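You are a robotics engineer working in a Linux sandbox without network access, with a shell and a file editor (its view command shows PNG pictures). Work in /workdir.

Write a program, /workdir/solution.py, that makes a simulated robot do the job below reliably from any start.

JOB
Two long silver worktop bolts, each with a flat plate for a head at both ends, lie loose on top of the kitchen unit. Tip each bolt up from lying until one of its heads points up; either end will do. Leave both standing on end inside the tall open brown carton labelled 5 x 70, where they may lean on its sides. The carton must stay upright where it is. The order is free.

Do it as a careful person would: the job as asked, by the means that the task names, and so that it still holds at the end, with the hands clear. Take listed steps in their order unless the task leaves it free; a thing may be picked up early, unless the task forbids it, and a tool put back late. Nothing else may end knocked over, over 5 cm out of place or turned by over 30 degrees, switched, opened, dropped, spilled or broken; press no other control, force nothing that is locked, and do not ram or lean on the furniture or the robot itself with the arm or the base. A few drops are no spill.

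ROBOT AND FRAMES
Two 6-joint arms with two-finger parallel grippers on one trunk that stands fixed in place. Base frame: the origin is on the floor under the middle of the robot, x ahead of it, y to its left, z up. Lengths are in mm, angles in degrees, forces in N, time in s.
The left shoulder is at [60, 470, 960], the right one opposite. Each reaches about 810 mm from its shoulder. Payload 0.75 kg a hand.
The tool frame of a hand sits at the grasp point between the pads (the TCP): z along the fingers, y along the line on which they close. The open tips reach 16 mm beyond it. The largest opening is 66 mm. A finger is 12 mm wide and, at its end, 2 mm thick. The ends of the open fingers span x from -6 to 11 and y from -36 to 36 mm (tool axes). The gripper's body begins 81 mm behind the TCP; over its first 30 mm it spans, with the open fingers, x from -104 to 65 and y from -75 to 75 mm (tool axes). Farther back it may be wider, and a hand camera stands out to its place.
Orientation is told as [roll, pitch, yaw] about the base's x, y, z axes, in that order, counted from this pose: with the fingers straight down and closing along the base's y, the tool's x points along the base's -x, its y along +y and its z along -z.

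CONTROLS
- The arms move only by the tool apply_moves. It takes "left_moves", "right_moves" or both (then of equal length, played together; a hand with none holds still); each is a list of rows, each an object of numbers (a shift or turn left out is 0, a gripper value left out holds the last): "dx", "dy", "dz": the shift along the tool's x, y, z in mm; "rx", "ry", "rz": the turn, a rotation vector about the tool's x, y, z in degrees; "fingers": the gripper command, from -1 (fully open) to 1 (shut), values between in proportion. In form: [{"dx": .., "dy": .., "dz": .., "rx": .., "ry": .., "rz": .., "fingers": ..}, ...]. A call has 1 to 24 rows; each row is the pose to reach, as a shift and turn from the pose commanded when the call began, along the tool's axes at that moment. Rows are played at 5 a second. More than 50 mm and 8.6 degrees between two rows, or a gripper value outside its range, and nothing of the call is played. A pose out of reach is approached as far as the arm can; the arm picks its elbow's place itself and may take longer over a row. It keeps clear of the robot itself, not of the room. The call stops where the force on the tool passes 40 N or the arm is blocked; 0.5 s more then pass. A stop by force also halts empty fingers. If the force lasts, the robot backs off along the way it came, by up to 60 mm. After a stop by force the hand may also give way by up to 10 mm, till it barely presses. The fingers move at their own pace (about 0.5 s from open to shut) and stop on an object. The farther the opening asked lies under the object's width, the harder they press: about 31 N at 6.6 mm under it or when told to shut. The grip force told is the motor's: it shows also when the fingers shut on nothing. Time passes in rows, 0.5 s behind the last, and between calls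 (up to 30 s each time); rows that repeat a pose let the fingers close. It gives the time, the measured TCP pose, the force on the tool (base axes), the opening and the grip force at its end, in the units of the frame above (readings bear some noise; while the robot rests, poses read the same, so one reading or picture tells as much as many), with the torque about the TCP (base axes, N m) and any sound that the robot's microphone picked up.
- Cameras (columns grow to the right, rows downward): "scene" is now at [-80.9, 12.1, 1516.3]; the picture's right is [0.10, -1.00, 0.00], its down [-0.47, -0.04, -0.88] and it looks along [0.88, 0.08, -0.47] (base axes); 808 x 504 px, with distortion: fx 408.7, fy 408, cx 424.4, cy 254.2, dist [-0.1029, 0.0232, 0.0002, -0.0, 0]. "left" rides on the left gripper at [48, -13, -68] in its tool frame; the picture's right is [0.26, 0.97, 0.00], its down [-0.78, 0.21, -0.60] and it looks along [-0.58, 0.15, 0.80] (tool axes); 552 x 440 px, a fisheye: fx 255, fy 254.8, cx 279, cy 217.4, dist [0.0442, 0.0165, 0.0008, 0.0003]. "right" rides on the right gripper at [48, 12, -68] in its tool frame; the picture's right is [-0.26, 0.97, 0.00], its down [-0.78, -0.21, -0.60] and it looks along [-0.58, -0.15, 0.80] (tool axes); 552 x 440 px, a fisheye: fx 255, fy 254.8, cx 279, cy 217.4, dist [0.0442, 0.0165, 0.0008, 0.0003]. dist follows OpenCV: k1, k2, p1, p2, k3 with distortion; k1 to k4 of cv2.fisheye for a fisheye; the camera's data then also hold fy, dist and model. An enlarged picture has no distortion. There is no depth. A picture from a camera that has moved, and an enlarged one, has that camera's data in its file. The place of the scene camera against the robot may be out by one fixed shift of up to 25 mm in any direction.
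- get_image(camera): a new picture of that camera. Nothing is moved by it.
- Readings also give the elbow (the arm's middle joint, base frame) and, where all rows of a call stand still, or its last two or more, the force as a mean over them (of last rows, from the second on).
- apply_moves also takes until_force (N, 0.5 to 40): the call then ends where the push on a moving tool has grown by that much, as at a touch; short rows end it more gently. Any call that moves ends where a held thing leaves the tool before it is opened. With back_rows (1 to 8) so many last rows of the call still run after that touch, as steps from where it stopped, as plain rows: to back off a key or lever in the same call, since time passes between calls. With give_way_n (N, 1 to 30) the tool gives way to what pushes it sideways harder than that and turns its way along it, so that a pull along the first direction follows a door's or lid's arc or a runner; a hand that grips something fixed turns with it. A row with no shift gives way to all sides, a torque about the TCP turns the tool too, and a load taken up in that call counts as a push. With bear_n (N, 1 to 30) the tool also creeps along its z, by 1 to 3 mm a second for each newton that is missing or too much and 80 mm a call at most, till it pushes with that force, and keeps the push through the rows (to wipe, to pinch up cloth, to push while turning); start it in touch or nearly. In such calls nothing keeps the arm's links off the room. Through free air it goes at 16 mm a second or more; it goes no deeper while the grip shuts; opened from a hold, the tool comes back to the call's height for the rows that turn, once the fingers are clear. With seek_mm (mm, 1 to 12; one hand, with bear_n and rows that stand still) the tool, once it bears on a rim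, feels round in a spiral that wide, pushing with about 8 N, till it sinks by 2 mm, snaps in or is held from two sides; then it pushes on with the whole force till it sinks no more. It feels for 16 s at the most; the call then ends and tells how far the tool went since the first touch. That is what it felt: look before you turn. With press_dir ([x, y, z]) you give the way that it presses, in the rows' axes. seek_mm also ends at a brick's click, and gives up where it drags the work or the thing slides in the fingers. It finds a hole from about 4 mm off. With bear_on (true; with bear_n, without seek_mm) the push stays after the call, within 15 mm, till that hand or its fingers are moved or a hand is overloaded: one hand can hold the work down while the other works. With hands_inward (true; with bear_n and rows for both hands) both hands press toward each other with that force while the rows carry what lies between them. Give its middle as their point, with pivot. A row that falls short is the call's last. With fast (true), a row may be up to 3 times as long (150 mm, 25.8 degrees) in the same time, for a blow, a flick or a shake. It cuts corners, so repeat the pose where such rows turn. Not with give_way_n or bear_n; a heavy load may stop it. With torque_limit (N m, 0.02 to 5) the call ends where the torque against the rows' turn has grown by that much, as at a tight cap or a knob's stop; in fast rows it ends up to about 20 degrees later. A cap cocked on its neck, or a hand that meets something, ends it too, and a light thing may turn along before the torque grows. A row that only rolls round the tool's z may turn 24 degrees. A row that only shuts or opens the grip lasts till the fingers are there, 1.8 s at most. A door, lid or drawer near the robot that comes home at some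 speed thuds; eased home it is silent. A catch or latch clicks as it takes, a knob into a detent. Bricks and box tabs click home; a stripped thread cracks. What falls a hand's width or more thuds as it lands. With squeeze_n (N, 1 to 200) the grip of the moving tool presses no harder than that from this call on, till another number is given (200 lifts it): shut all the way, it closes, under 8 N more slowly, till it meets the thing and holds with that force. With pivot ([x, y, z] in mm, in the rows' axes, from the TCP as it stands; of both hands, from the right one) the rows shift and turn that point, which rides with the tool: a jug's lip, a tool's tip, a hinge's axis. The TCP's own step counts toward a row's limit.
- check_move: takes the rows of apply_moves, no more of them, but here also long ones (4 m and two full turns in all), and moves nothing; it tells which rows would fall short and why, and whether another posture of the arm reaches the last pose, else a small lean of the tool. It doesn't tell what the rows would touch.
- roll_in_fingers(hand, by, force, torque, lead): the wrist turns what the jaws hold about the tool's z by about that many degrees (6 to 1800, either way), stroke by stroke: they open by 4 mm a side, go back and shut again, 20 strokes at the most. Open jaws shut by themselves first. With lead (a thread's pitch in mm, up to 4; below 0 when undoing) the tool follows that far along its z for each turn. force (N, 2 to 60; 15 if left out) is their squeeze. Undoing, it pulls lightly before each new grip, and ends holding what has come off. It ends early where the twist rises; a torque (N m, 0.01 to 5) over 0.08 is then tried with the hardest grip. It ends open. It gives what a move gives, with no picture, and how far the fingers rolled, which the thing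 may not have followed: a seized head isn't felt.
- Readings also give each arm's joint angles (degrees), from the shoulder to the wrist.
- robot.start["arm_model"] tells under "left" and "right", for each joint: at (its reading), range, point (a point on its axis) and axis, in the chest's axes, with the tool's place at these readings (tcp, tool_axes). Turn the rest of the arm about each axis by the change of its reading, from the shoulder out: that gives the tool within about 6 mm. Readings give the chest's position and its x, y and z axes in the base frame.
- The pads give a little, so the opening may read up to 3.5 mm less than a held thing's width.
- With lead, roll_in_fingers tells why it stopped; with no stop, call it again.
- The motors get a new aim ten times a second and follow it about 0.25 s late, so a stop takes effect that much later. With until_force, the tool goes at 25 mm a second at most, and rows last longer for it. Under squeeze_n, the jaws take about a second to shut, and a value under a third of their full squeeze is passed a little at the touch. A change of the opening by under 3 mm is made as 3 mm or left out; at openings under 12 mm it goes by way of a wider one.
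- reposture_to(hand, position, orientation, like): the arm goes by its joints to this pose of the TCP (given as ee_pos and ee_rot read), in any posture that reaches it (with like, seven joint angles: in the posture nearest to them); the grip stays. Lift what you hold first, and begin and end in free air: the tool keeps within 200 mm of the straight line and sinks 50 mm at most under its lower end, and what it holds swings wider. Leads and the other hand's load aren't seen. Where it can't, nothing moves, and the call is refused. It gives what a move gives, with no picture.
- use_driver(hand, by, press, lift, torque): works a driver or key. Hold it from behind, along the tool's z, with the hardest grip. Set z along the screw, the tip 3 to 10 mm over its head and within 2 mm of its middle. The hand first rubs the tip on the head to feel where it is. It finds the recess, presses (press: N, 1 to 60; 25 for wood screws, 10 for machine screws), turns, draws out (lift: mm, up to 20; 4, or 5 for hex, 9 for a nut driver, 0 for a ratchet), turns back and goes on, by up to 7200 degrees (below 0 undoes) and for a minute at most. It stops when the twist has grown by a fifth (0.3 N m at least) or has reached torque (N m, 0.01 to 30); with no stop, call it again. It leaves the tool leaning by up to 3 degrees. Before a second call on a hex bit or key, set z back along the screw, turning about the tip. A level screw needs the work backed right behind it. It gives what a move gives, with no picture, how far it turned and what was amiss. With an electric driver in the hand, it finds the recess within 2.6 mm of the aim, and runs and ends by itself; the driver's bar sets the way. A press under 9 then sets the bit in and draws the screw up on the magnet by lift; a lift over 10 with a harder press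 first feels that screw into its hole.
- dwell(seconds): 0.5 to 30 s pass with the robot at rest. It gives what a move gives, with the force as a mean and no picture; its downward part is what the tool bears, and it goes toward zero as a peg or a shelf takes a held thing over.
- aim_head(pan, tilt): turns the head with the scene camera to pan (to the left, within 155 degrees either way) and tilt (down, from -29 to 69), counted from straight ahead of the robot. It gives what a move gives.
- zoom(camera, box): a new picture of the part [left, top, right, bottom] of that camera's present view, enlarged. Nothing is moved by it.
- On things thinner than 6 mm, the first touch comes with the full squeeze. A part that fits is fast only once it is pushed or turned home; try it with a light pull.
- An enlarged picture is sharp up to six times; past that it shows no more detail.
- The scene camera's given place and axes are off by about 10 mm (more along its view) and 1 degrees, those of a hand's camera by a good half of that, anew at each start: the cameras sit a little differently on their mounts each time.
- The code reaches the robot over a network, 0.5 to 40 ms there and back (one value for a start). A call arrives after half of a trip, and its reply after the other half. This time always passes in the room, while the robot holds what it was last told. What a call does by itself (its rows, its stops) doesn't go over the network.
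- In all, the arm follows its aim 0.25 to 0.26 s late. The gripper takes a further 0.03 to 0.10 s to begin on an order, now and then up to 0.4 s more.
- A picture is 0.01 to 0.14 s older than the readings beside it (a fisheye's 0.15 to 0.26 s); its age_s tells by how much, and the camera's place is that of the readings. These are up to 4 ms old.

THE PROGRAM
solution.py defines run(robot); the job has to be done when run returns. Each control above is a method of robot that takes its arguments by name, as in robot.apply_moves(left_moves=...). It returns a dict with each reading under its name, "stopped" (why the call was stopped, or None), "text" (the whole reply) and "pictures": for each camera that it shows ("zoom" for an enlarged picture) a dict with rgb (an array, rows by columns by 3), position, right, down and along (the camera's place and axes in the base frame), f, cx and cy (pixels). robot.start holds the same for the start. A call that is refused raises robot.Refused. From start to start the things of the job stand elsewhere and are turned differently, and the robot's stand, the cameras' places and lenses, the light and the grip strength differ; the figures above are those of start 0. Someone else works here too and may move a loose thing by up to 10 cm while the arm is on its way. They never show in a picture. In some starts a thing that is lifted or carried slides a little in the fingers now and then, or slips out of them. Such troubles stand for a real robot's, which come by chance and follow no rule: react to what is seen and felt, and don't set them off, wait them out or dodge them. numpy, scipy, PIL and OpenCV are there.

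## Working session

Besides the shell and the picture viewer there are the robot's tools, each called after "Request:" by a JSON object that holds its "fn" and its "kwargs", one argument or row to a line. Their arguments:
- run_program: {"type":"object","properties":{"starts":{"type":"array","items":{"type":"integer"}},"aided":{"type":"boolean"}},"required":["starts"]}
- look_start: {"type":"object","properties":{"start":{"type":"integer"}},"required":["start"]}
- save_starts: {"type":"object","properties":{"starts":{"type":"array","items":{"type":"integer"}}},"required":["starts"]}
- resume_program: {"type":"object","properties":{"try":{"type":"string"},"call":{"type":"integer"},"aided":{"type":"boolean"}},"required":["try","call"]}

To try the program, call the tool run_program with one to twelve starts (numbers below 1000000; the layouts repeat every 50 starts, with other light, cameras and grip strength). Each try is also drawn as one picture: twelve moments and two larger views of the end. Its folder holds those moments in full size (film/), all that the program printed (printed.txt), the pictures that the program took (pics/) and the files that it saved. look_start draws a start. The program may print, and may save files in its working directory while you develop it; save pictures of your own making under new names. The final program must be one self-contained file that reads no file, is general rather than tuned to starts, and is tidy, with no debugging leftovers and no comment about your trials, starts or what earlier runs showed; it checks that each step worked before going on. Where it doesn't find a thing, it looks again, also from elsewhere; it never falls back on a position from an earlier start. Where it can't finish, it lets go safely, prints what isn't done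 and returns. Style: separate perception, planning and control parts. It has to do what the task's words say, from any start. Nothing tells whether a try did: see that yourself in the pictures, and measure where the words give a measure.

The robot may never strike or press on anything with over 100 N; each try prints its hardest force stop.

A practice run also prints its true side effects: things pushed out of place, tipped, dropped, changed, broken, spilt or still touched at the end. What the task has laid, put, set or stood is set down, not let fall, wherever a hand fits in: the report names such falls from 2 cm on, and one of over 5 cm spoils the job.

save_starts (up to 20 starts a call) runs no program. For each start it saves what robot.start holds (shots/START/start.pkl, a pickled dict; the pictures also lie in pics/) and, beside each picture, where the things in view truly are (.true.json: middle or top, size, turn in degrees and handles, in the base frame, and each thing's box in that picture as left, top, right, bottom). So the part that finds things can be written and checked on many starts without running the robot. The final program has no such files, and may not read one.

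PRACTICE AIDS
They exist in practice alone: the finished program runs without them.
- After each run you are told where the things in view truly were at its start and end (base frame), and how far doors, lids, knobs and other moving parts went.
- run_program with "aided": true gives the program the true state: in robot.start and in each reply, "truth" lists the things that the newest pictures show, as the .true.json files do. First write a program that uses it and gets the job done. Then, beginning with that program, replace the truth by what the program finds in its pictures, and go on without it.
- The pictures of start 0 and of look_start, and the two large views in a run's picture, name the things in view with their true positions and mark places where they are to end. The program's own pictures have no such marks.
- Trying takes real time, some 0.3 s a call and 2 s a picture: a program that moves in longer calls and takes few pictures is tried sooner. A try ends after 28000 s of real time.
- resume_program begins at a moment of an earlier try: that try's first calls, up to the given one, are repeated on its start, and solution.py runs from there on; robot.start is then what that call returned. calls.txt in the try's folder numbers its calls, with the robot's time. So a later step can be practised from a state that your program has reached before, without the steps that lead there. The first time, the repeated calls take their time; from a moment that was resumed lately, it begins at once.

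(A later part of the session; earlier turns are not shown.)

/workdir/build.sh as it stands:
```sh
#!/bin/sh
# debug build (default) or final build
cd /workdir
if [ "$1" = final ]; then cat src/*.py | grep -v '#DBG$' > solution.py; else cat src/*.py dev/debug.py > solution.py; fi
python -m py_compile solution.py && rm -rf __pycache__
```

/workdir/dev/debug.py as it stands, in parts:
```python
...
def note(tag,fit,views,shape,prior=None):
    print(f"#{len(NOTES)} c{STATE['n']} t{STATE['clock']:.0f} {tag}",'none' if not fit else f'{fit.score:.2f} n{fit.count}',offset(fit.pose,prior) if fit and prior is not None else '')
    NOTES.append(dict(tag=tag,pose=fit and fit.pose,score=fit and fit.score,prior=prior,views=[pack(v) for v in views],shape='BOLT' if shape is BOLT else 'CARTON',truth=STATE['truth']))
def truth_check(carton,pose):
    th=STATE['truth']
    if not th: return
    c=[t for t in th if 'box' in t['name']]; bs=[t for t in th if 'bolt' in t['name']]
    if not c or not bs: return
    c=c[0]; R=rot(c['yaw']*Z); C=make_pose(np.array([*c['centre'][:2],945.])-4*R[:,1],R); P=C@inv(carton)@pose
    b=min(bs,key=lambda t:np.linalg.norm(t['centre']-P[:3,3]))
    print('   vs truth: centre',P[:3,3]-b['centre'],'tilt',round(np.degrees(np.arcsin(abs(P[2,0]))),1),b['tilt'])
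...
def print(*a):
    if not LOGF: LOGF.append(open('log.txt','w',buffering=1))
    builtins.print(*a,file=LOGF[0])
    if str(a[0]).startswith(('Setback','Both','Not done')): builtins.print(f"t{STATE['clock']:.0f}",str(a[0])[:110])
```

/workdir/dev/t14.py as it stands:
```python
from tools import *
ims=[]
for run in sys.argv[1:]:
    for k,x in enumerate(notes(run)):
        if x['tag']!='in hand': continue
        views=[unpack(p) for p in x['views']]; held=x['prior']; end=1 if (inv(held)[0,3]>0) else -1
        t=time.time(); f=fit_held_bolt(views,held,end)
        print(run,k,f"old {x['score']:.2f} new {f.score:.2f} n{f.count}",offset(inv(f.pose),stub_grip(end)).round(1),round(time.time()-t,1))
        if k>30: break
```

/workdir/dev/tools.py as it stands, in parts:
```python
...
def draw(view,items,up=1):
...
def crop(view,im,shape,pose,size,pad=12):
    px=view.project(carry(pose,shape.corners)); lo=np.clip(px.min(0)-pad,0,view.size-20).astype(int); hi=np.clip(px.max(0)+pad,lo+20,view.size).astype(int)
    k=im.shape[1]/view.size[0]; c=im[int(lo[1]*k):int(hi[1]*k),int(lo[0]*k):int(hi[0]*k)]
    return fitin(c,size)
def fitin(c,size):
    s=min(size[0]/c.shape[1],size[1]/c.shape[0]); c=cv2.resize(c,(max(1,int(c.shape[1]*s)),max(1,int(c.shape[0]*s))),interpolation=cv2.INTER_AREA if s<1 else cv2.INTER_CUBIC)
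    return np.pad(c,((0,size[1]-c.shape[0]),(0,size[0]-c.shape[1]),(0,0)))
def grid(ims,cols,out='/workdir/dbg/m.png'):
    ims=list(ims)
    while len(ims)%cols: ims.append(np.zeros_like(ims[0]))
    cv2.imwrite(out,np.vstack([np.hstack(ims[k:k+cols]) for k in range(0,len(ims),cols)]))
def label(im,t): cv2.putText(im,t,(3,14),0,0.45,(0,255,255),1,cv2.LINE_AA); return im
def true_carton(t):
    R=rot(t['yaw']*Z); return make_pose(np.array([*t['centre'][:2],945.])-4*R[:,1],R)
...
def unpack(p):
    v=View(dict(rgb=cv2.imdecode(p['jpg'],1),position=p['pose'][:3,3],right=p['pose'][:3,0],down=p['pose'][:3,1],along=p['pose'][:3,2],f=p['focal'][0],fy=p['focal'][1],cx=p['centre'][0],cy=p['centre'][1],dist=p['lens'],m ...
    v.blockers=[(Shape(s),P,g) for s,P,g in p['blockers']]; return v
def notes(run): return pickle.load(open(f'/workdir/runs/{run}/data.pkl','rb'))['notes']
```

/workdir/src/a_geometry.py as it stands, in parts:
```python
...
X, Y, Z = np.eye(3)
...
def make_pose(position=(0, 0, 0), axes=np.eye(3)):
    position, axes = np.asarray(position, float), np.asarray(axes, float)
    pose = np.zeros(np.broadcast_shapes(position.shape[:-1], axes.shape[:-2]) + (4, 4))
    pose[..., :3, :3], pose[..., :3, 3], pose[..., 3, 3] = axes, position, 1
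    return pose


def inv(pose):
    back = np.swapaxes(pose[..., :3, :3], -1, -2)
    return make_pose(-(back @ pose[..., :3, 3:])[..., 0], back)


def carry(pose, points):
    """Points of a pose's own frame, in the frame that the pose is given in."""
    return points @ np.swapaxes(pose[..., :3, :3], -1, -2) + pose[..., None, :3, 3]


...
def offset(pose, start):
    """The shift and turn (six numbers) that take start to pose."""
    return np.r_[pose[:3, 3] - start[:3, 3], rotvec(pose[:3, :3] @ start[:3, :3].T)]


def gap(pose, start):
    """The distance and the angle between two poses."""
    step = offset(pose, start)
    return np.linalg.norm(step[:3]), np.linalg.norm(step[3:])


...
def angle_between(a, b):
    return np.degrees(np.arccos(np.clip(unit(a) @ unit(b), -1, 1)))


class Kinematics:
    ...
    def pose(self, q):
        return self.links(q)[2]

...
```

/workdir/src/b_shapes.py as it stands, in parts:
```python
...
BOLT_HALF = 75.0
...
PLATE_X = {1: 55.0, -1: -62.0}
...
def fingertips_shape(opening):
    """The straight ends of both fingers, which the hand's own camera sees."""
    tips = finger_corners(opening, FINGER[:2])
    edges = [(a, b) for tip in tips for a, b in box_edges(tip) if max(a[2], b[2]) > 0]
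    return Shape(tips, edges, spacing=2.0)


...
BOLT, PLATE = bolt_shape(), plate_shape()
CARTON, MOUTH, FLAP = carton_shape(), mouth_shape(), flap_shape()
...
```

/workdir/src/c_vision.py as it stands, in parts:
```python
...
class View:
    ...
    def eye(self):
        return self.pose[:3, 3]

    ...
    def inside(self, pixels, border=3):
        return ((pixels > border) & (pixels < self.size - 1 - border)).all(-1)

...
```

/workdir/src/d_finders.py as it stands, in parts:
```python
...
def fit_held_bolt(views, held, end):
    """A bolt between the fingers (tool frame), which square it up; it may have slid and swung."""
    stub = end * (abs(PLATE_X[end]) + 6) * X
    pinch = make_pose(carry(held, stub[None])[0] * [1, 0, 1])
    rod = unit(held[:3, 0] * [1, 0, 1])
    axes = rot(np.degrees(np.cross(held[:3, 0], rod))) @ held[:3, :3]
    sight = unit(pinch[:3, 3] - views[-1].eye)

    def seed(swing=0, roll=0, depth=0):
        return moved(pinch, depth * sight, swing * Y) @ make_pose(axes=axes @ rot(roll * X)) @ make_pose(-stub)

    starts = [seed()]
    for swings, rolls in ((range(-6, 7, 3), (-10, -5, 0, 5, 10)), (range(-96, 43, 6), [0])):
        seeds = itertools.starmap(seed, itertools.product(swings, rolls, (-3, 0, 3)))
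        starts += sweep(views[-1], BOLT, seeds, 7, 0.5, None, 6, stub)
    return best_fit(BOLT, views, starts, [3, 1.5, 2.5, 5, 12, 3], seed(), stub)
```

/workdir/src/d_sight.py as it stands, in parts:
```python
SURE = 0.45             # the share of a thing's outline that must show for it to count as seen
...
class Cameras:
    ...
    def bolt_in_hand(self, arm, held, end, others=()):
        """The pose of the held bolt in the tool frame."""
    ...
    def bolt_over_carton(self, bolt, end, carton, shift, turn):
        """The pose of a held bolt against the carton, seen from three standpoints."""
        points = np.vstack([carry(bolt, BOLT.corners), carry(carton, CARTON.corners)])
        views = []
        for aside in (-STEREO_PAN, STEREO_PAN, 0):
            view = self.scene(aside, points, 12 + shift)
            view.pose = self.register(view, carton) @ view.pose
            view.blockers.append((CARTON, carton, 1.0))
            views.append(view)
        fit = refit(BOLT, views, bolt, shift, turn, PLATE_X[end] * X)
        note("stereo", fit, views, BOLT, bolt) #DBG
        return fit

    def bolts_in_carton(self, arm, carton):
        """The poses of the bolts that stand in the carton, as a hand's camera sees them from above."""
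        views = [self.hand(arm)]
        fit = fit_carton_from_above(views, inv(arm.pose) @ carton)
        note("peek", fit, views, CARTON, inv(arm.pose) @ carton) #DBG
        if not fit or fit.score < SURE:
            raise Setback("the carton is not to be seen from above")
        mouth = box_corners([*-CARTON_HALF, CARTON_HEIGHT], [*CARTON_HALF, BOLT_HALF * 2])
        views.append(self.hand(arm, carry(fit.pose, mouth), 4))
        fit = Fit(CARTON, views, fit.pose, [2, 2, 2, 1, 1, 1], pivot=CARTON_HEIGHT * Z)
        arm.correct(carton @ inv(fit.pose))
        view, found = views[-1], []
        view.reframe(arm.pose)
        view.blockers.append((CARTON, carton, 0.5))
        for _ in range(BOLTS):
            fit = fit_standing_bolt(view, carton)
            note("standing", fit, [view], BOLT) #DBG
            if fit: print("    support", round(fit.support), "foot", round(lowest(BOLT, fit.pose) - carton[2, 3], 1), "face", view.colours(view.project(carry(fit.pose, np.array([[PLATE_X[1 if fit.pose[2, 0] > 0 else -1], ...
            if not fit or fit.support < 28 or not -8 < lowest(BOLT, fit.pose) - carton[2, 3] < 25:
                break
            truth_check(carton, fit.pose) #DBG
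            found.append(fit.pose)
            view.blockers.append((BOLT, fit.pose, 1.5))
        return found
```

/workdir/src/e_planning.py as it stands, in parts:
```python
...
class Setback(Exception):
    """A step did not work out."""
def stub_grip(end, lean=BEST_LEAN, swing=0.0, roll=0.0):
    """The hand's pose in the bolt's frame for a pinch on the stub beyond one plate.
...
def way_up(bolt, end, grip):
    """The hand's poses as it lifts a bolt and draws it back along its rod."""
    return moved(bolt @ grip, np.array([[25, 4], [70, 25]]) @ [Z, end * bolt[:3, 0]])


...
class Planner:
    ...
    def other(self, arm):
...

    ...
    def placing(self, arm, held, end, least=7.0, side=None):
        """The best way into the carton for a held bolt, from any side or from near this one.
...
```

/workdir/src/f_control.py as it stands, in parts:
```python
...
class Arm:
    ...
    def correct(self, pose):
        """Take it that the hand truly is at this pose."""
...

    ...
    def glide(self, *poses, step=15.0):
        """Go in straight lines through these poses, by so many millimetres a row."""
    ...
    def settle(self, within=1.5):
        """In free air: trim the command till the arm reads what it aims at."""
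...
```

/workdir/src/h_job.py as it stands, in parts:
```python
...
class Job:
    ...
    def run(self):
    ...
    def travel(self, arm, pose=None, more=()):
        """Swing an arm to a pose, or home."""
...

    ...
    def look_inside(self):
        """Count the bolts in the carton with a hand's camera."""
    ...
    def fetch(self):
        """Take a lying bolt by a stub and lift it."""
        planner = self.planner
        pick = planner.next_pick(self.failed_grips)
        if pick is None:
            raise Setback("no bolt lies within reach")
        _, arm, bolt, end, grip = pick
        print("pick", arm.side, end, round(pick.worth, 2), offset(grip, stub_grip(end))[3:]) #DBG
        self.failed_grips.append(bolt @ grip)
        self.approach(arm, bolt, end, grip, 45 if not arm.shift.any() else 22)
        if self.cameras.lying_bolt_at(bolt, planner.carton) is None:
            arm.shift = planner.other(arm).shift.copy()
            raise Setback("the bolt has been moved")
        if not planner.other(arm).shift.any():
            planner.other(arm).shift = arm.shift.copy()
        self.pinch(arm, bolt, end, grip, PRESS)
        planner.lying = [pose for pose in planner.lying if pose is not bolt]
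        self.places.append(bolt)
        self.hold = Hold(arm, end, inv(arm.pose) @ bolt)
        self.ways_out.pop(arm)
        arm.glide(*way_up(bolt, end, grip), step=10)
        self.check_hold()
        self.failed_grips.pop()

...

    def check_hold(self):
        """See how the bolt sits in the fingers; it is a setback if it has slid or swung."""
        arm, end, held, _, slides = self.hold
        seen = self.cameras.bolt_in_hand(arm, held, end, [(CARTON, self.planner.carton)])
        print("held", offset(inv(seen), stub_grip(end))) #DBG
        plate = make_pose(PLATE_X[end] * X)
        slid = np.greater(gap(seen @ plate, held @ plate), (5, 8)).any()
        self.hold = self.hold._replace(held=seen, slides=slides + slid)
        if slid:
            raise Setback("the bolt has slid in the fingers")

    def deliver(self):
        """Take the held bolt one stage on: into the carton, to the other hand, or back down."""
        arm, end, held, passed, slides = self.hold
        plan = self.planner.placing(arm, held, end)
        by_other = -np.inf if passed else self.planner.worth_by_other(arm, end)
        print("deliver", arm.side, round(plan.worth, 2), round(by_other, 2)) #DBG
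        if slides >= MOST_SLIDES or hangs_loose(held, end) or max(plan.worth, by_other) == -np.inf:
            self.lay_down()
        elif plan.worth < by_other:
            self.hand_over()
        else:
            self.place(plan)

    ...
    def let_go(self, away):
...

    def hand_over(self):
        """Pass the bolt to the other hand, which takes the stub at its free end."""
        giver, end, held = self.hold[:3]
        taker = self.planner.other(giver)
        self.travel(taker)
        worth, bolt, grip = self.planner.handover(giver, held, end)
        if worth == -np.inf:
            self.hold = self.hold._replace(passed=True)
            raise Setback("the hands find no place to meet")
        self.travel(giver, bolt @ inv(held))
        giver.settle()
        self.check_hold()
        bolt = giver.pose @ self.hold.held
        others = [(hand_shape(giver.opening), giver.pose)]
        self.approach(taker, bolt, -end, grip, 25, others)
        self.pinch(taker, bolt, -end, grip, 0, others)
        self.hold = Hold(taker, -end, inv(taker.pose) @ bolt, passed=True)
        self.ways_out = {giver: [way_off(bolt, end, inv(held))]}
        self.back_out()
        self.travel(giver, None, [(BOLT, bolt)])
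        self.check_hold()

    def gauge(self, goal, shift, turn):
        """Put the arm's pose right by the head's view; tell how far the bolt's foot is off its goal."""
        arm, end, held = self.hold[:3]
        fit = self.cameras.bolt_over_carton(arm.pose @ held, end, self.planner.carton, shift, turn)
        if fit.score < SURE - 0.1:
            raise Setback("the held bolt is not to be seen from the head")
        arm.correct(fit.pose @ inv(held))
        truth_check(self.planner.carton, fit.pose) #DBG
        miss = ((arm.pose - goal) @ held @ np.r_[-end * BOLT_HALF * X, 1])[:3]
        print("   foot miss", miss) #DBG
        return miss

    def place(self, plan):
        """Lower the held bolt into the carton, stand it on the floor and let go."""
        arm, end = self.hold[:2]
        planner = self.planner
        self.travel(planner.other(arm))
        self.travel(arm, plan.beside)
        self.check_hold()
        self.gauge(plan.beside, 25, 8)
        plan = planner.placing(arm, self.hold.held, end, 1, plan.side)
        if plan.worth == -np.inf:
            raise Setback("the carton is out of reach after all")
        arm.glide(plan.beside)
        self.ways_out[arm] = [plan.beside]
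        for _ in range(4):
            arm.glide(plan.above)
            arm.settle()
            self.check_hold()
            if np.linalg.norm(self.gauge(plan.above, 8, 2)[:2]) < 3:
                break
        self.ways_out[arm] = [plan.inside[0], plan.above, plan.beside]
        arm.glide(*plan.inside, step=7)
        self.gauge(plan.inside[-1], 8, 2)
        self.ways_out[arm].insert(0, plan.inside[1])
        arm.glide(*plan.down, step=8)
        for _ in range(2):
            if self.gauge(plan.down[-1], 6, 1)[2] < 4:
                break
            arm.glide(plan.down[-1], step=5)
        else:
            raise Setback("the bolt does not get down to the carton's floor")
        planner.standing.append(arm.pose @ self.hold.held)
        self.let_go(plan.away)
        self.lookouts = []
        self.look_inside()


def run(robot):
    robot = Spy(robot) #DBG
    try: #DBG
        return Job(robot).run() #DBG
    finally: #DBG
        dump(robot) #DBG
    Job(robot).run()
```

```bash
cd /workdir/dev; python - <<'E'
from tools import *
N=notes('010_start2')
x=N[66]; f0=fit_held_bolt([unpack(p) for p in x['views']],x['prior'],1)
for k in (67,68):
    x=N[k]; views=[unpack(p) for p in x['views']]; f=fit_held_bolt(views,f0.pose,1); print(k,f.score,f.count,offset(f.pose,f0.pose).round(1))
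N=notes('011_start5')
ims=[]
for k in (15,21):
    x=N[k]; views=[unpack(p) for p in x['views']]; f=fit_held_bolt(views,x['prior'],-1)
    ims.append(crop(views[-1],draw(views[-1],[(BOLT,f.pose),(fingertips_shape(4.9),np.eye(4))],2),PLATE,f.pose@make_pose(PLATE_X[-1]*X),(500,500),60))
    views[-1].blockers=[]
    ims.append(crop(views[-1],draw(views[-1],[(fingertips_shape(4.9),np.eye(4))],2),PLATE,f.pose@make_pose(PLATE_X[-1]*X),(500,500),60))
grid(ims[:2]+ims[2:3],3)
E
```

```text
67 0.743915462017766 153 [ 0.2 -0.4  0.8 -0.4 -1.  -0.6]
68 0.7754578371277537 132 [ 0.  -0.5  0.9 -0.4 -1.3 -0.5]
```

View /workdir/dbg/m.png

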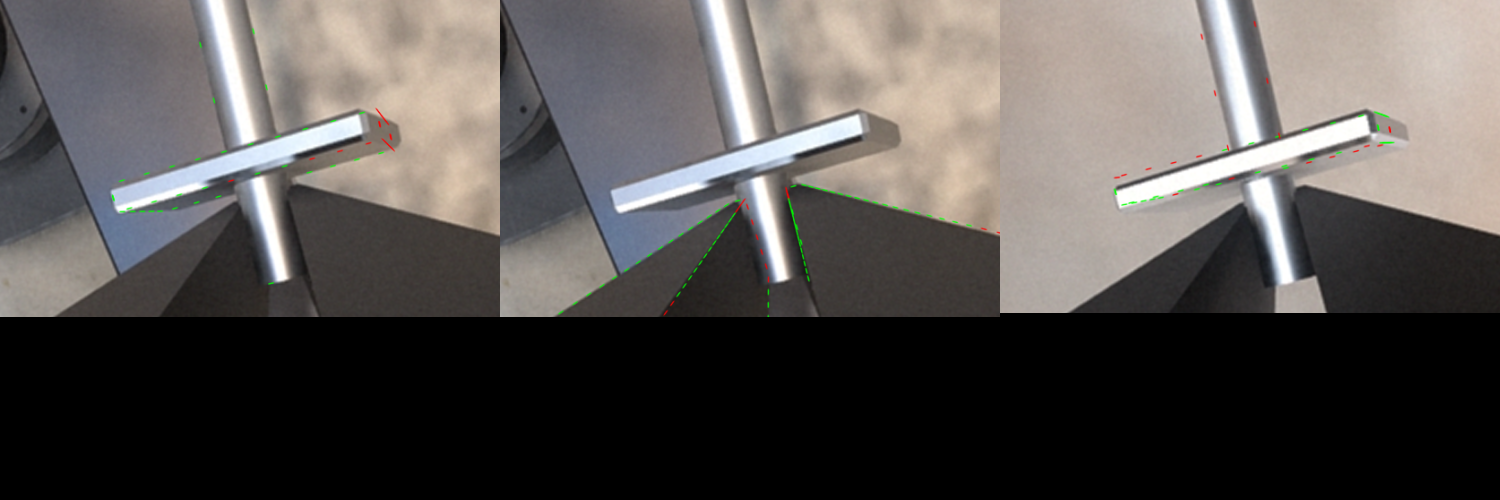

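```bash
cd /workdir
python - <<'E'
p='src/h_job.py'; s=open(p).read()
i=s.index("    def check_hold(self):"); j=s.index("    def deliver(self):")
s=s[:i]+'''    def see_hold(self):
        """Note how the bolt sits in the fingers."""
        arm, end, held = self.hold[:3]
        seen = self.cameras.bolt_in_hand(arm, held, end, [(CARTON, self.planner.carton)])
        print("held", offset(inv(seen), stub_grip(end))) #DBG
        self.hold = self.hold._replace(held=seen)

    def check_hold(self):
        """It is a setback if the bolt has slid or swung in the fingers."""
        before = self.hold
        self.see_hold()
        plates = [carry(hold.held, PLATE_X[hold.end] * X[None]) for hold in (before, self.hold)]
        if (np.linalg.norm(plates[1] - plates[0]) > 5
                or angle_between(before.held[:3, 0], self.hold.held[:3, 0]) > 7):
            self.hold = self.hold._replace(slides=before.slides + 1)
            raise Setback("the bolt has slid in the fingers")
        self.hold = before

'''+s[j:]
s=s.replace('''        arm.glide(*way_up(bolt, end, grip), step=10)
        self.check_hold()''','''        arm.glide(*way_up(bolt, end, grip), step=10)
        self.see_hold()''')
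s=s.replace('''        self.travel(giver, None, [(BOLT, bolt)])
        self.check_hold()''','''        self.travel(giver, None, [(BOLT, bolt)])
        self.see_hold()''')
s=s.replace("bolt = giver.pose @ self.hold.held","bolt = giver.pose @ held")
i=s.index("    def gauge(self"); j=s.index("    def place(self")
s=s[:i]+'''    def gauge(self, shift, turn):
        """Put the arm's pose right by where the head sees its bolt. False if it doesn't see it."""
        arm, end, held = self.hold[:3]
        seen = self.cameras.bolt_over_carton(arm.pose @ held, end, self.planner.carton, shift, turn)
        if seen is not None:
            arm.correct(seen @ inv(held))
            truth_check(self.planner.carton, seen) #DBG
        return seen is not None

    def check_and_gauge(self, shift, turn):
        self.check_hold()
        if not self.gauge(shift, turn):
            raise Setback("the held bolt is not to be seen from the head")

    def foot_miss(self, goal):
        """How far the held bolt's foot is from where it would be with the hand at goal."""
        arm, end, held = self.hold[:3]
        print("   foot miss", ((arm.pose - goal) @ held @ np.r_[-end * BOLT_HALF * X, 1])[:3]) #DBG
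        return ((arm.pose - goal) @ held @ np.r_[-end * BOLT_HALF * X, 1])[:3]

'''+s[j:]
i=s.index("    def place(self"); j=s.index("def run(robot)")
s=s[:i]+'''    def place(self, plan):
        """Lower the held bolt into the carton, stand it on the floor and let go."""
        arm, end, held = self.hold[:3]
        planner = self.planner
        self.travel(planner.other(arm))
        self.travel(arm, plan.beside)
        self.check_and_gauge(25, 8)
        plan = planner.placing(arm, held, end, 1, plan.side)
        if plan.worth == -np.inf:
            raise Setback("the carton is out of reach after all")
        print("placing", round(plan.worth, 2), "side", plan.side, "foot", carry(inv(planner.carton) @ plan.bolt, -end * BOLT_HALF * X[None]), "up", end * (inv(planner.carton) @ plan.bolt)[:3, 0] * 135) #DBG
        arm.glide(plan.beside)
        self.ways_out[arm] = [plan.beside]
        for _ in range(4):
            arm.glide(plan.above)
            arm.settle()
            self.check_and_gauge(8, 2)
            if np.linalg.norm(self.foot_miss(plan.above)[:2]) < 3:
                break
        self.ways_out[arm] = [plan.inside[0], plan.above, plan.beside]
        arm.glide(*plan.inside, step=7)
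        self.gauge(8, 2)
        self.foot_miss(plan.inside[-1]) #DBG
        self.ways_out[arm].insert(0, plan.inside[1])
        arm.glide(*plan.down, step=8)
        self.gauge(5, 1)
        if self.foot_miss(plan.down[-1])[2] > 3:
            arm.glide(plan.down[-1], step=5)
            arm.settle()
        if self.foot_miss(plan.down[-1])[2] > 6:
            raise Setback("the bolt does not get down to the carton's floor")
        planner.standing.append(arm.pose @ held)
        self.let_go(plan.away)
        self.lookouts = []
        known = planner.standing #DBG
        self.look_inside()
        if len(known) == 2 and len(planner.standing) < 2: print("Setback: DEBUG count fell short"); planner.standing = known #DBG


'''+s[j:]
open(p,'w').write(s)
p='src/d_sight.py'; s=open(p).read()
s=s.replace('''        """The pose of a held bolt against the carton, seen from three standpoints."""''','''        """The pose of a held bolt against the carton, seen from three standpoints; or None."""''')
s=s.replace('''        note("stereo", fit, views, BOLT, bolt) #DBG
        return fit''','''        note("stereo", fit, views, BOLT, bolt) #DBG
        return fit.pose if fit.score > SURE and fit.count > 60 else None''')
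s=s.replace('''            truth_check(carton, fit.pose) #DBG
''','''            if found and gap(fit.pose, found[0])[0] < 12: break #DBG
            truth_check(carton, fit.pose) #DBG
''')
open(p,'w').write(s)
p='src/d_finders.py'; s=open(p).read()
s=s.replace("[3, 1.5, 2.5, 5, 12, 3]","[3, 0.7, 2.5, 5, 12, 2]")
open(p,'w').write(s)
E
./build.sh; cd dev; python t14.py 011_start5
```

```text
011_start5 15 old 0.53 new 0.61 n133 [-1.4  0.2 -2.1 -0.6  0.3  0.2] 0.7
011_start5 16 old 0.58 new 0.62 n148 [-1.7 -0.4 -0.3  1.6  5.1  0.9] 0.7
011_start5 21 old 0.59 new 0.57 n149 [-1.8 -0.7 -0.2  2.5  4.3  0.9] 0.7
011_start5 26 old 0.59 new 0.63 n146 [-1.7 -1.8  2.1  4.   4.1  1.5] 0.7
011_start5 40 old 0.57 new 0.60 n148 [-1.6 -1.9  2.4  4.3  5.   1.6] 0.7
```

Request:
{"fn": "run_program", "kwargs": {
  "starts": [0,2,3,4,5,6],
  "aided": true
}}

```text
start 0: the program ran to its end; ended at 360 s after 264 calls; force stops 0; side effects: none; picture: runs/012_start0/film.png
truly, at the start (base frame, mm): worktop bolt middle [463.0, -225.0, 953.0], turned 76.0 degrees; open box of five by seventy screws middle [487.0, 10.0, 1047.0], turned 133.0 degrees; worktop bolt middle [502.0, 154.0, 953.0], turned -103.0 degrees; brass screw middle [470.0, -339.0, 949.0], turned -90.0 degrees
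truly, at the end (base frame, mm): worktop bolt middle [497.0, 16.0, 1019.0], turned -33.0 degrees; open box of five by seventy screws middle [487.0, 8.0, 1047.0], turned 133.0 degrees; worktop bolt middle [505.0, -6.0, 1021.0], turned 114.0 degrees; brass screw middle [470.0, -339.0, 949.0], turned -90.0 degrees
truly, parts that move: east base cupboard left door turns from 0 (shut) to 100 (open) degrees: 0 at the start, 0 to 0 on the way, 0 at the end; east base cupboard right door turns from 0 (shut) to 100 (open) degrees: 0 at the start, 0 to 0 on the way, 0 at the end
t62 Setback: the fingers did not get hold of the stub.
t347 Setback: DEBUG count fell short
t360 Both bolts stand in the carton.

start 2: the program ran to its end; ended at 302 s after 225 calls; force stops 0; side effects: none; picture: runs/012_start2/film.png
truly, at the start (base frame, mm): worktop bolt middle [390.0, -356.0, 953.0], turned 86.0 degrees; open box of five by seventy screws middle [375.0, -191.0, 1048.0], turned -65.0 degrees; worktop bolt middle [358.0, 7.0, 953.0], turned 83.0 degrees; brass screw middle [370.0, -521.0, 949.0], turned -90.0 degrees; hob unit top drawer middle [467.0, 642.0, 817.0], slid to 0.0 (shut 0.0, open 400.0)
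truly, at the end (base frame, mm): worktop bolt middle [382.0, -192.0, 1021.0], turned -102.0 degrees; open box of five by seventy screws middle [375.0, -191.0, 1048.0], turned -65.0 degrees; worktop bolt middle [367.0, -169.0, 1022.0], turned 31.0 degrees; brass screw middle [370.0, -521.0, 949.0], turned -90.0 degrees; hob unit top drawer middle [467.0, 642.0, 817.0], slid to 0.0 (shut 0.0, open 400.0)
truly, parts that move: hob unit top drawer slides from 0 (shut) to 400 (open) mm: 0 at the start, 0 to 0 on the way, 0 at the end; east base cupboard right door turns from 0 (shut) to 100 (open) degrees: 0 at the start, 0 to 0 on the way, 0 at the end; east base cupboard left door turns from 0 (shut) to 100 (open) degrees: 0 at the start, 0 to 0 on the way, 0 at the end
t294 Setback: DEBUG count fell short
t302 Both bolts stand in the carton.

start 3: the program ran to its end; ended at 332 s after 257 calls; force stops 0; side effects: none; picture: runs/012_start3/film.png
truly, at the start (base frame, mm): worktop bolt middle [377.0, -164.0, 953.0], turned 47.0 degrees; open box of five by seventy screws middle [373.0, 48.0, 1047.0], turned 159.0 degrees; worktop bolt middle [367.0, 189.0, 954.0], turned -127.0 degrees; brass screw middle [370.0, -316.0, 949.0], turned -90.0 degrees
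truly, at the end (base frame, mm): worktop bolt middle [354.0, 51.0, 1030.0], turned -158.0 degrees; open box of five by seventy screws middle [373.0, 48.0, 1047.0], turned 159.0 degrees; worktop bolt middle [370.0, 63.0, 1019.0], turned -45.0 degrees; brass screw middle [370.0, -316.0, 949.0], turned -90.0 degrees
truly, parts that move: east base cupboard left door turns from 0 (shut) to 100 (open) degrees: 0 at the start, 0 to 0 on the way, 0 at the end; east base cupboard right door turns from 0 (shut) to 100 (open) degrees: 0 at the start, 0 to 0 on the way, 0 at the end
t160 Setback: the fingers did not get hold of the stub.
t332 Both bolts stand in the carton.

start 4: the program ran to its end; ended at 389 s after 291 calls; force stops 0; side effects: none; picture: runs/012_start4/film.png
truly, at the start (base frame, mm): worktop bolt middle [404.0, -184.0, 953.0], turned 104.0 degrees; open box of five by seventy screws middle [434.0, -32.0, 1047.0], turned -69.0 degrees; worktop bolt middle [386.0, 159.0, 954.0], turned 90.0 degrees; brass screw middle [420.0, -331.0, 949.0], turned -90.0 degrees; hob unit top drawer middle [517.0, 642.0, 817.0], slid to 0.0 (shut 0.0, open 400.0)
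truly, at the end (base frame, mm): worktop bolt middle [420.0, -39.0, 1020.0], turned 74.0 degrees; open box of five by seventy screws middle [434.0, -32.0, 1047.0], turned -69.0 degrees; worktop bolt middle [430.0, -57.0, 1021.0], turned -104.0 degrees; brass screw middle [420.0, -331.0, 949.0], turned -90.0 degrees; hob unit top drawer middle [517.0, 642.0, 817.0], slid to 0.0 (shut 0.0, open 400.0)
truly, parts that move: hob unit top drawer slides from 0 (shut) to 400 (open) mm: 0 at the start, 0 to 0 on the way, 0 at the end; east base cupboard right door turns from 0 (shut) to 100 (open) degrees: 0 at the start, 0 to 0 on the way, 0 at the end
t200 Setback: the left arm stopped short: stopped in row 7 (left hand): the held thing left the tool; the commanded
t375 Setback: DEBUG count fell short
t388 Both bolts stand in the carton.

start 5: the program ran to its end; ended at 223 s after 152 calls; force stops 0; side effects: none; picture: runs/012_start5/film.png
truly, at the start (base frame, mm): worktop bolt middle [450.0, -324.0, 953.0], turned 74.0 degrees; open box of five by seventy screws middle [438.0, -136.0, 1047.0], turned -127.0 degrees; worktop bolt middle [429.0, 82.0, 953.0], turned -82.0 degrees; brass screw middle [420.0, -457.0, 949.0], turned -90.0 degrees; hob unit top drawer middle [517.0, 592.0, 817.0], slid to 0.0 (shut 0.0, open 400.0)
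truly, at the end (base frame, mm): worktop bolt middle [445.0, -115.0, 1021.0], turned -60.0 degrees; open box of five by seventy screws middle [437.0, -136.0, 1047.0], turned -129.0 degrees; worktop bolt middle [420.0, -139.0, 1021.0], turned -36.0 degrees; brass screw middle [420.0, -457.0, 949.0], turned -90.0 degrees; hob unit top drawer middle [517.0, 592.0, 817.0], slid to 0.0 (shut 0.0, open 400.0)
truly, parts that move: hob unit top drawer slides from 0 (shut) to 400 (open) mm: 0 at the start, 0 to 0 on the way, 0 at the end; east base cupboard right door turns from 0 (shut) to 100 (open) degrees: 0 at the start, 0 to 0 on the way, 0 at the end
t223 Both bolts stand in the carton.

start 6: the program ran to its end; ended at 311 s after 236 calls; force stops 0; side effects: none; picture: runs/012_start6/film.png
truly, at the start (base frame, mm): worktop bolt middle [357.0, -222.0, 953.0], turned 103.0 degrees; open box of five by seventy screws middle [396.0, -72.0, 1047.0], turned 115.0 degrees; worktop bolt middle [338.0, 70.0, 954.0], turned -89.0 degrees; brass screw middle [370.0, -447.0, 949.0], turned -90.0 degrees; hob unit top drawer middle [467.0, 642.0, 817.0], slid to 0.0 (shut 0.0, open 400.0)
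truly, at the end (base frame, mm): open box of five by seventy screws middle [396.0, -72.0, 1047.0], turned 115.0 degrees; worktop bolt middle [398.0, -42.0, 1022.0], turned -108.0 degrees; brass screw middle [370.0, -447.0, 949.0], turned -90.0 degrees; hob unit top drawer middle [467.0, 642.0, 817.0], slid to 0.0 (shut 0.0, open 400.0)
truly, parts that move: hob unit top drawer slides from 0 (shut) to 400 (open) mm: 0 at the start, 0 to 0 on the way, 0 at the end; east base cupboard left door turns from 0 (shut) to 100 (open) degrees: 0 at the start, 0 to 0 on the way, 0 at the end; east base cupboard right door turns from 0 (shut) to 100 (open) degrees: 0 at the start, 0 to 0 on the way, 0 at the end
t145 Setback: the bolt is not where it was.
t198 Setback: the bolt has slid in the fingers.
t219 Setback: the bolt has slid in the fingers.
t311 Both bolts stand in the carton.
```

```bash
cd /workdir; cat > dev/peeks.py <<'E'
"""peeks.py cols size run... : raw tight peek zooms"""
from tools import *
ims=[]
for run in sys.argv[3:]:
    N=notes(run)
    for k,x in enumerate(N):
        if x['tag']=='standing' and N[k-1]['tag']=='peek':
            v=unpack(x['views'][0]); ims.append(label(fitin(v.rgb[:,:,::-1].copy(),(int(sys.argv[2]),)*2),f'{run} #{k}'))
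grid(ims,int(sys.argv[1]))
E
cd dev; python peeks.py 4 330 012_start0 012_start2 012_start3 012_start4 012_start5 012_start6; cd ..; for s in 0 2 3 4 5 6; do echo "== $s"; grep  'pick\|pinch\|opening\|Setback\|deliver\|held\|placing' runs/012_start$s/log.txt | cut -c1-100 | tr '\n' ';' | sed 's/pinch miss: out, up, aside/pm/g; s/  */ /g; s/pick/\npick/g'; echo; done
```

```text
== 0

pick left -1 -0.58 [-0. 0. 9.];pm [ 3.1 -0.6 0.4];pm [ 1.5 10.9 1.4];pm [ 3.2 -2.2 -1.3];pm [ 3. -1.6 -0.4];Setback: the fingers did not get hold of the stub.;
pick left -1 -0.57 [-0. 0. 9.];pm [ 3.7 -0.7 -0.3];pm [ 2.3 -1.6 -2.2];opening 4.8;held [-2.2 0. -1.4 -0.5 1.8 0.5];deliver left -0.09 -inf;held [-2.2 0.3 -2. -1.6 1.9 0.2];placing -0.09 side 110.0 foot [[-17.1 3.5 1.5]] up [ -4. -11. 134.5];held [-2. 0.2 -2. -1.4 2. -0.1];
pick right -1 -1.38 [0. 0. 0.];pm [-1.5 -2.1 -1.5];opening 4.8;held [-0.8 -0.3 -2.1 1.9 1.4 0.4];deliver right -inf -1.38;held [-1.1 -0.3 -3. 3.9 0.8 -0.1];pm [ 0.8 -0.2 -0.3];opening 4.8;held [ 0.7 0.1 0.5 -0.4 -3.1 -0.2];deliver left -0.45 -inf;held [ 0.8 0.2 -0.7 -0.5 -0.5 0. ];placing -0.38 side 120.0 foot [[19.1 3.1 10.5]] up [ 4. -11. 134.5];held [ 0.7 0.1 -0.9 -0.3 -1. -0.3];held [ 0.6 0.2 -0.2 -0.8 -1. -0.2];Setback: DEBUG count fell short;
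== 2

pick right -1 -0.12 [0. 0. 0.];pm [ 0.8 -1.2 -0.3];opening 5.0;held [-0.9 0.1 -1. -0.6 -0.5 0.3];deliver right -0.06 -1.65;held [-1.3 0.7 -2. -3.6 -2.1 0.1];placing -0.06 side 230.0 foot [[13.5 -0.1 3. ]] up [ 4. -11. 134.5];held [-0.9 0.7 -1. -3.6 0.9 0.4];held [-0.9 0.7 -0.9 -3.7 0.9 0.5];
pick left 1 -0.6 [0. 0. 0.];pm [ 1. -2.8 2. ];opening 5.0;held [ 0.9 -0.7 -2.5 2.9 -1.2 -0.2];deliver left -0.63 -1.18;held [ 0.8 -1.2 -2.8 7.1 -1.4 -0.3];placing -0.59 side 120.0 foot [[-22. 1.9 10.5]] up [ -4. -11. 134.5];held [ 0.7 -1.1 -2.5 5.4 -1.3 -0.3];Setback: DEBUG count fell short;
== 3

pick left -1 -0.12 [0. 0. 0.];pm [ 1.2 -2.1 0. ];opening 5.1;held [-0.8 0.5 -1.3 -0.8 2.6 -0.4];deliver left -0.06 -inf;held [-0.8 0.4 -2.4 -1.2 2.4 -0.4];placing -0.06 side 80.0 foot [[-14.2 -2.9 3. ]] up [ -4. -11. 134.5];held [-0.9 0.6 -1.9 -1.7 2.4 -0.4];
pick right -1 -1.97 [-0. 0. 9.];pm [ 5.4 -0.9 -0.4];pm [ 2.9 -1.7 -0.9];pm [ 2.7 -0.3 0.1];pm [2.8 0.8 0.4];Setback: the fingers did not get hold of the stub.;
pick right -1 -2.12 [-0.4 5. 9. ];pm [ 3.7 -0. -0.2];pm [ 2.1 -0.2 0.3];opening 5.1;held [-1.7 -0.4 0.7 0.1 8.2 0.3];deliver right -inf -1.59;held [-1.8 -0.1 0. -0.8 1.6 -0.5];pm [0.8 1. 1.1];opening 5.1;held [ 1.3 -0.2 1.8 -0.4 -1.1 -0.2];deliver left -0.49 -inf;held [ 0.7 -0.3 1.7 0.3 -2.4 -0.6];placing -0.56 side 70.0 foot [[15.1 5.1 7.5]] up [ 4. 11. 134.5];held [ 0.8 -0.3 0.9 0.8 0. -0.1];held [ 0.9 -0.2 0.7 0.7 0.5 -0.1];
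== 4

pick right -1 -0.21 [0. 0. 0.];pm [ 1. -1.3 1.2];opening 5.1;held [-1.2 -0.1 -1.9 1.4 0.1 -0.3];deliver right -0.06 -1.45;held [-1.6 0.3 -1.7 -1.2 -0.5 -0.2];placing -0.07 side 210.0 foot [[-14.1 -2.7 3. ]] up [ -4. -11. 134.5];held [-1.5 0.5 -1.1 -1.9 -0.4 -0.1];
pick left 1 -0.45 [0. 0. 0.];pm [ 1.8 -3. 2.1];opening 5.1;Setback: the left arm stopped short: stopped in row 7 (left hand): the held thing left the tool; the;
pick left 1 -0.63 [ 0. -5. 0.];pm [ 1.2 -2.9 0.4];opening 5.1;held [ 0.2 0.3 -2.8 -2. -3.2 0. ];deliver left -0.52 -1.27;held [ 0.2 0.6 -1.8 -4.6 -3.1 0.3];placing -0.55 side 150.0 foot [[14.5 3. 12. ]] up [ 4. -11. 134.5];held [ 0.2 1.2 -2.5 -7. -3.1 0.5];held [ 0.2 1.2 -2.6 -7.1 -3.2 0.5];Setback: DEBUG count fell short;
== 5

pick right -1 -0.12 [0. 0. 0.];pm [ 0.9 -1.4 -3.5];opening 4.9;held [-1. -0.3 -0.5 -0.8 0.9 0.5];deliver right -0.2 -1.54;held [-1.2 -0.2 0.2 -0.7 4.1 0.6];placing -0.06 side 210.0 foot [[-17.2 3.5 3. ]] up [ -4. -11. 134.5];held [-1.2 -0.4 0.7 -0.1 6.3 0.7];
pick left -1 -0.48 [0. 0. 0.];pm [ 1. -2. 1.7];opening 4.9;held [-1. 0.4 -1.5 -0.9 3.4 -0.4];deliver left -0.41 -1.52;held [-0.6 0.4 -1.1 -0.9 4.8 -0.4];placing -0.4 side 110.0 foot [[13.6 1.5 3. ]] up [ 4. -11. 134.5];held [-0.6 0.4 -1.8 -0.8 2.6 -0.1];
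== 6

pick left -1 -0.21 [0. 0. 0.];pm [ 1.2 -2.4 0.7];opening 5.0;held [-1.1 0.4 -0.8 -0. 4.8 -0.4];deliver left -0.15 -1.69;held [-1.5 -0.9 -2.2 5.6 0.2 0.3];placing -0.15 side 110.0 foot [[20.9 2.4 3. ]] up [ 4. -11. 134.5];held [-1.4 -0.8 -1.8 5.5 0.2 0.3];held [-1.4 -0.7 -2.1 5.1 0.1 0.2];
pick right -1 -0.36 [0. 0. 0.];Setback: the bolt is not where it was.;
pick right -1 -0.32 [0. 0. 0.];pm [ 2.8 -1.8 -2.3];pm [ 0.8 -1.8 -1.1];opening 5.0;held [-1. -0.3 -0.9 2.6 4.8 0.3];deliver right -0.26 -1.45;held [-1.3 -0.4 -3.6 5.2 -2.8 -0.2];Setback: the bolt has slid in the fingers.;deliver right -0.26 -1.45;held [-1.5 -1. -2.6 6.5 -3.1 0. ];placing -0.26 side 290.0 foot [[-22.3 1.8 3. ]] up [ -4. -11. 134.5];held [-1.2 -1.3 -0.6 5.3 5.1 -1.6];Setback: the bolt has slid in the fingers.;deliver right -0.31 -1.45;held [-2.2 -2.1 -2.2 13.2 0.2 0.2];placing -0.31 side 290.0 foot [[-22.1 1.8 4.5]] up [ -4. -11. 134.5];held [-2.7 -2.6 -0.3 10.8 5.1 1.3];held [-2.6 -1.2 -1.6 7.2 6.3 0.8];held [-2.6 -1.4 -1.9 9.3 6.3 0.9];
```

View /workdir/dbg/m.png

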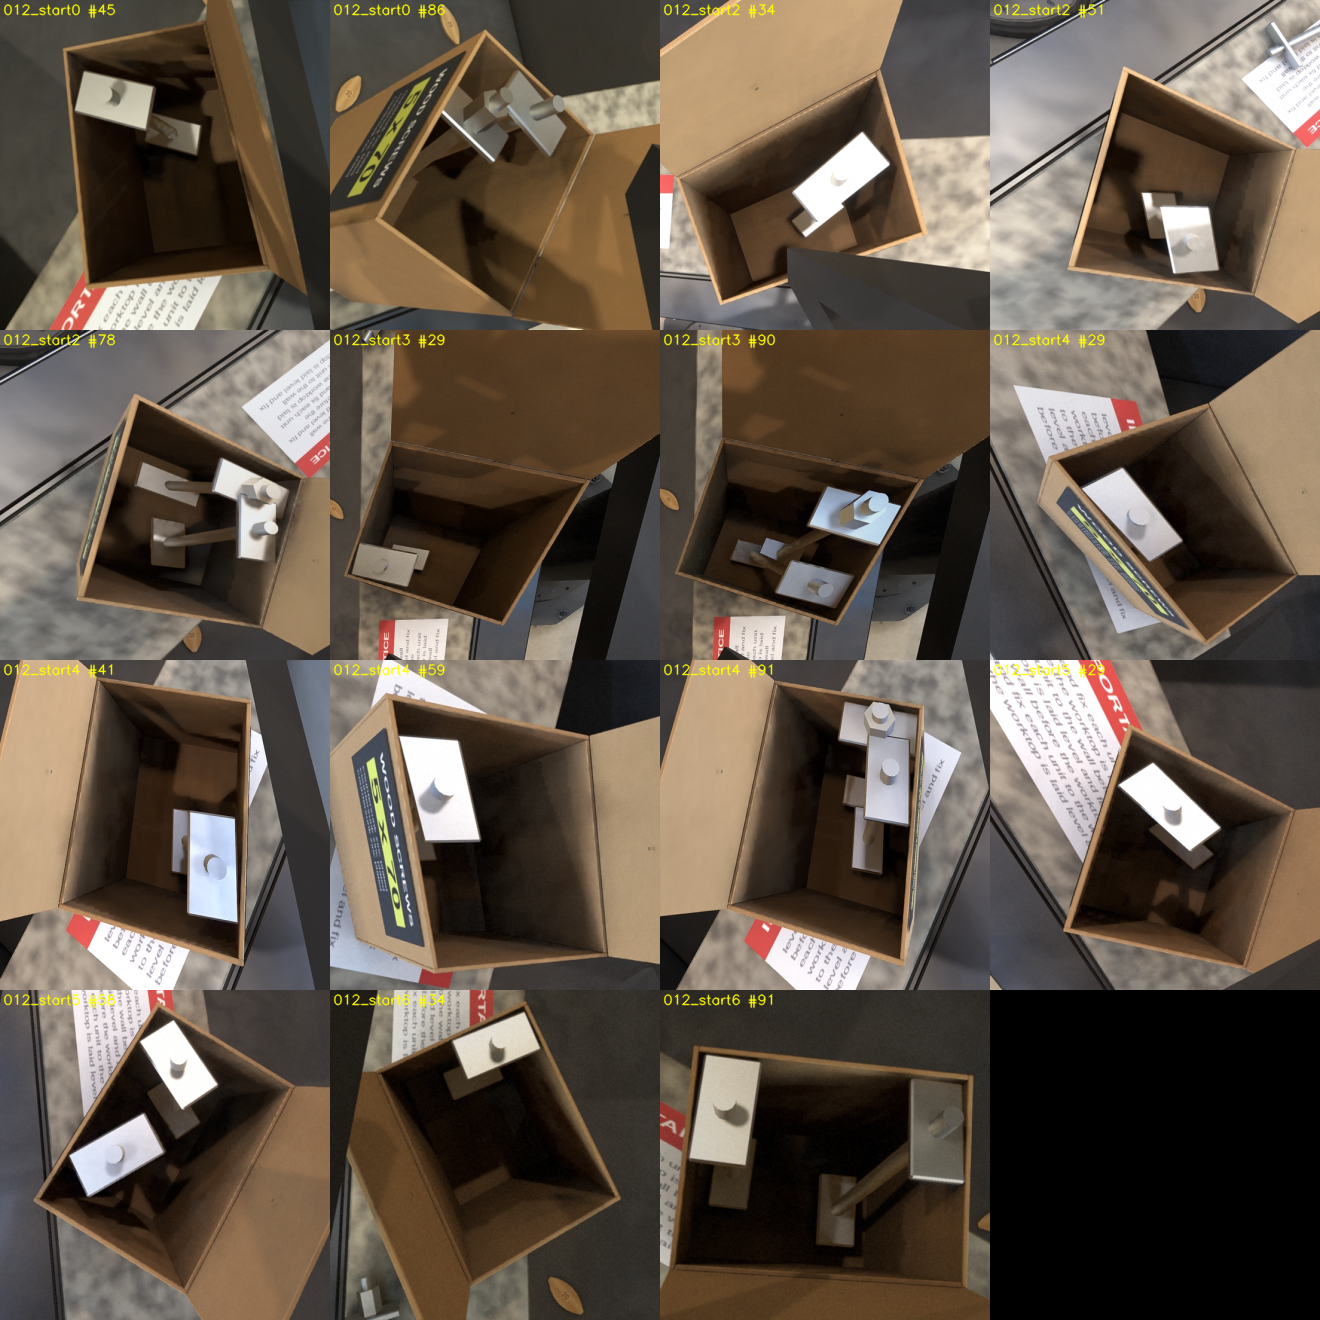

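```bash
cd /workdir/dev; cat > trace.py <<'E'
from tools import *
for run in sys.argv[1:]:
    print('==',run); last=None; N=notes(run); C=None
    for k,x in enumerate(N):
        th=x['truth']
        if not th: continue
        c=[t for t in th if 'box' in t['name']]
        if c: C=true_carton(c[0])
        if x['tag'] not in('stereo','peek'): continue
        s=''
        for t in th:
            if 'worktop' in t['name']:
                p=carry(inv(C),np.array([t['centre']],float))[0]
                if p[2]>40 and p[2]<150: s+=f" ({p[0]:.0f},{p[1]:.0f},{p[2]:.0f}) t{t.get('tilt')}"
        if s and s!=last: print(k,x['tag'],s,'carton',c and (c[0]['centre'],c[0]['yaw']))
        last=s
E
python trace.py 012_start0 012_start2 012_start3 012_start4 012_start6; grep -A22 'placing' ../runs/012_start3/log.txt | grep -v 'register' | tail -22 | cut -c1-110
```

```text
== 012_start0
43 stereo  (-17,-7,76) t90 carton ([486.0, 8.0, 1047.0], 134.0)
44 peek  (-17,-8,77) t91 carton ([486.0, 8.0, 1047.0], 134.0)
84 stereo  (22,-8,81) t92 (-16,-8,77) t91 carton ([486.0, 8.0, 1047.0], 134.0)
85 peek  (-1,-9,74) t75 (-23,0,76) t84 carton ([487.0, 8.0, 1047.0], 133.0)
== 012_start2
32 stereo  (19,-4,77) t94 carton ([374.0, -193.0, 1048.0], -65.0)
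33 peek  (18,1,77) t90 carton ([374.0, -193.0, 1048.0], -65.0)
76 stereo  (18,1,77) t90 (-25,-7,87) t91 carton ([374.0, -193.0, 1048.0], -65.0)
77 peek  (4,10,76) t81 (-23,6,77) t91 carton ([375.0, -191.0, 1048.0], -65.0)
== 012_start3
27 stereo  (-12,-6,80) t95 carton ([373.0, 48.0, 1047.0], 159.0)
28 peek  (-18,-11,76) t98 carton ([373.0, 48.0, 1047.0], 159.0)
88 stereo  (18,8,86) t85 (7,-7,74) t96 carton ([373.0, 48.0, 1047.0], 159.0)
89 peek  (19,8,85) t85 (8,-9,74) t97 carton ([373.0, 48.0, 1047.0], 159.0)
== 012_start4
27 stereo  (-15,-9,77) t95 carton ([434.0, -32.0, 1047.0], -70.0)
28 peek  (-15,-12,76) t97 carton ([434.0, -32.0, 1047.0], -69.0)
89 stereo  (-15,-12,76) t97 (15,-3,91) t94 carton ([434.0, -32.0, 1047.0], -69.0)
90 peek  (2,-12,75) t98 (22,-9,76) t82 carton ([434.0, -32.0, 1047.0], -69.0)
== 012_start6
32 stereo  (26,-9,80) t92 carton ([396.0, -72.0, 1047.0], 115.0)
33 peek  (26,-10,77) t93 carton ([396.0, -72.0, 1047.0], 115.0)
89 stereo  (-23,-1,81) t92 (26,-10,77) t93 carton ([396.0, -72.0, 1047.0], 115.0)
90 peek  (-26,-4,76) t94 (26,-10,77) t93 carton ([396.0, -72.0, 1047.0], 115.0)
   vs truth: centre [0.5 0.  0.7] tilt 89.8 90
   foot miss [-2.9 -1.  -0.3]
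#27 c73 t88 stereo 0.59 n180 [-4.  -1.8  0.2 -0.2  0.2 -0.3]
   vs truth: centre [ 2.7  0.2 -1.4] tilt 85.0 95
   foot miss [-2.2 -1.1  0.9]
   foot miss [-2.2 -1.1  0.9]
lookout left -0.8
--
placing -0.56 side 70.0 foot [[15.1  5.1  7.5]] up [  4.   11.  134.5]
#71 c218 t270 in hand 0.76 n145 [-0.9  0.1  0.2  1.  -1.1  0.6]
held [ 0.8 -0.3  0.9  0.8  0.  -0.1]
#75 c224 t277 stereo 0.67 n514 [-6.7 -2.9  2.5  0.3 -0.3 -0.3]
   vs truth: centre [1.4 0.4 0.4] tilt 81.6 98
   foot miss [-3.7 -1.4  1.2]
#76 c227 t280 in hand 0.77 n146 [-1.   0.1  0.5  0.9 -1.6  0.6]
held [ 0.9 -0.2  0.7  0.7  0.5 -0.1]
#80 c233 t287 stereo 0.67 n484 [-1.7 -0.4  1.1  0.3 -0.1 -0.1]
   vs truth: centre [1.5 0.4 0.4] tilt 81.7 98
   foot miss [0.2 0.8 1.1]
#84 c240 t298 stereo 0.75 n370 [-4.1  0.3  1.9 -0.5  0.1 -1.5]
   vs truth: centre [ 0.8 -0.1 -0.1] tilt 81.2 99
   foot miss [-2.8  0.5  1.8]
```

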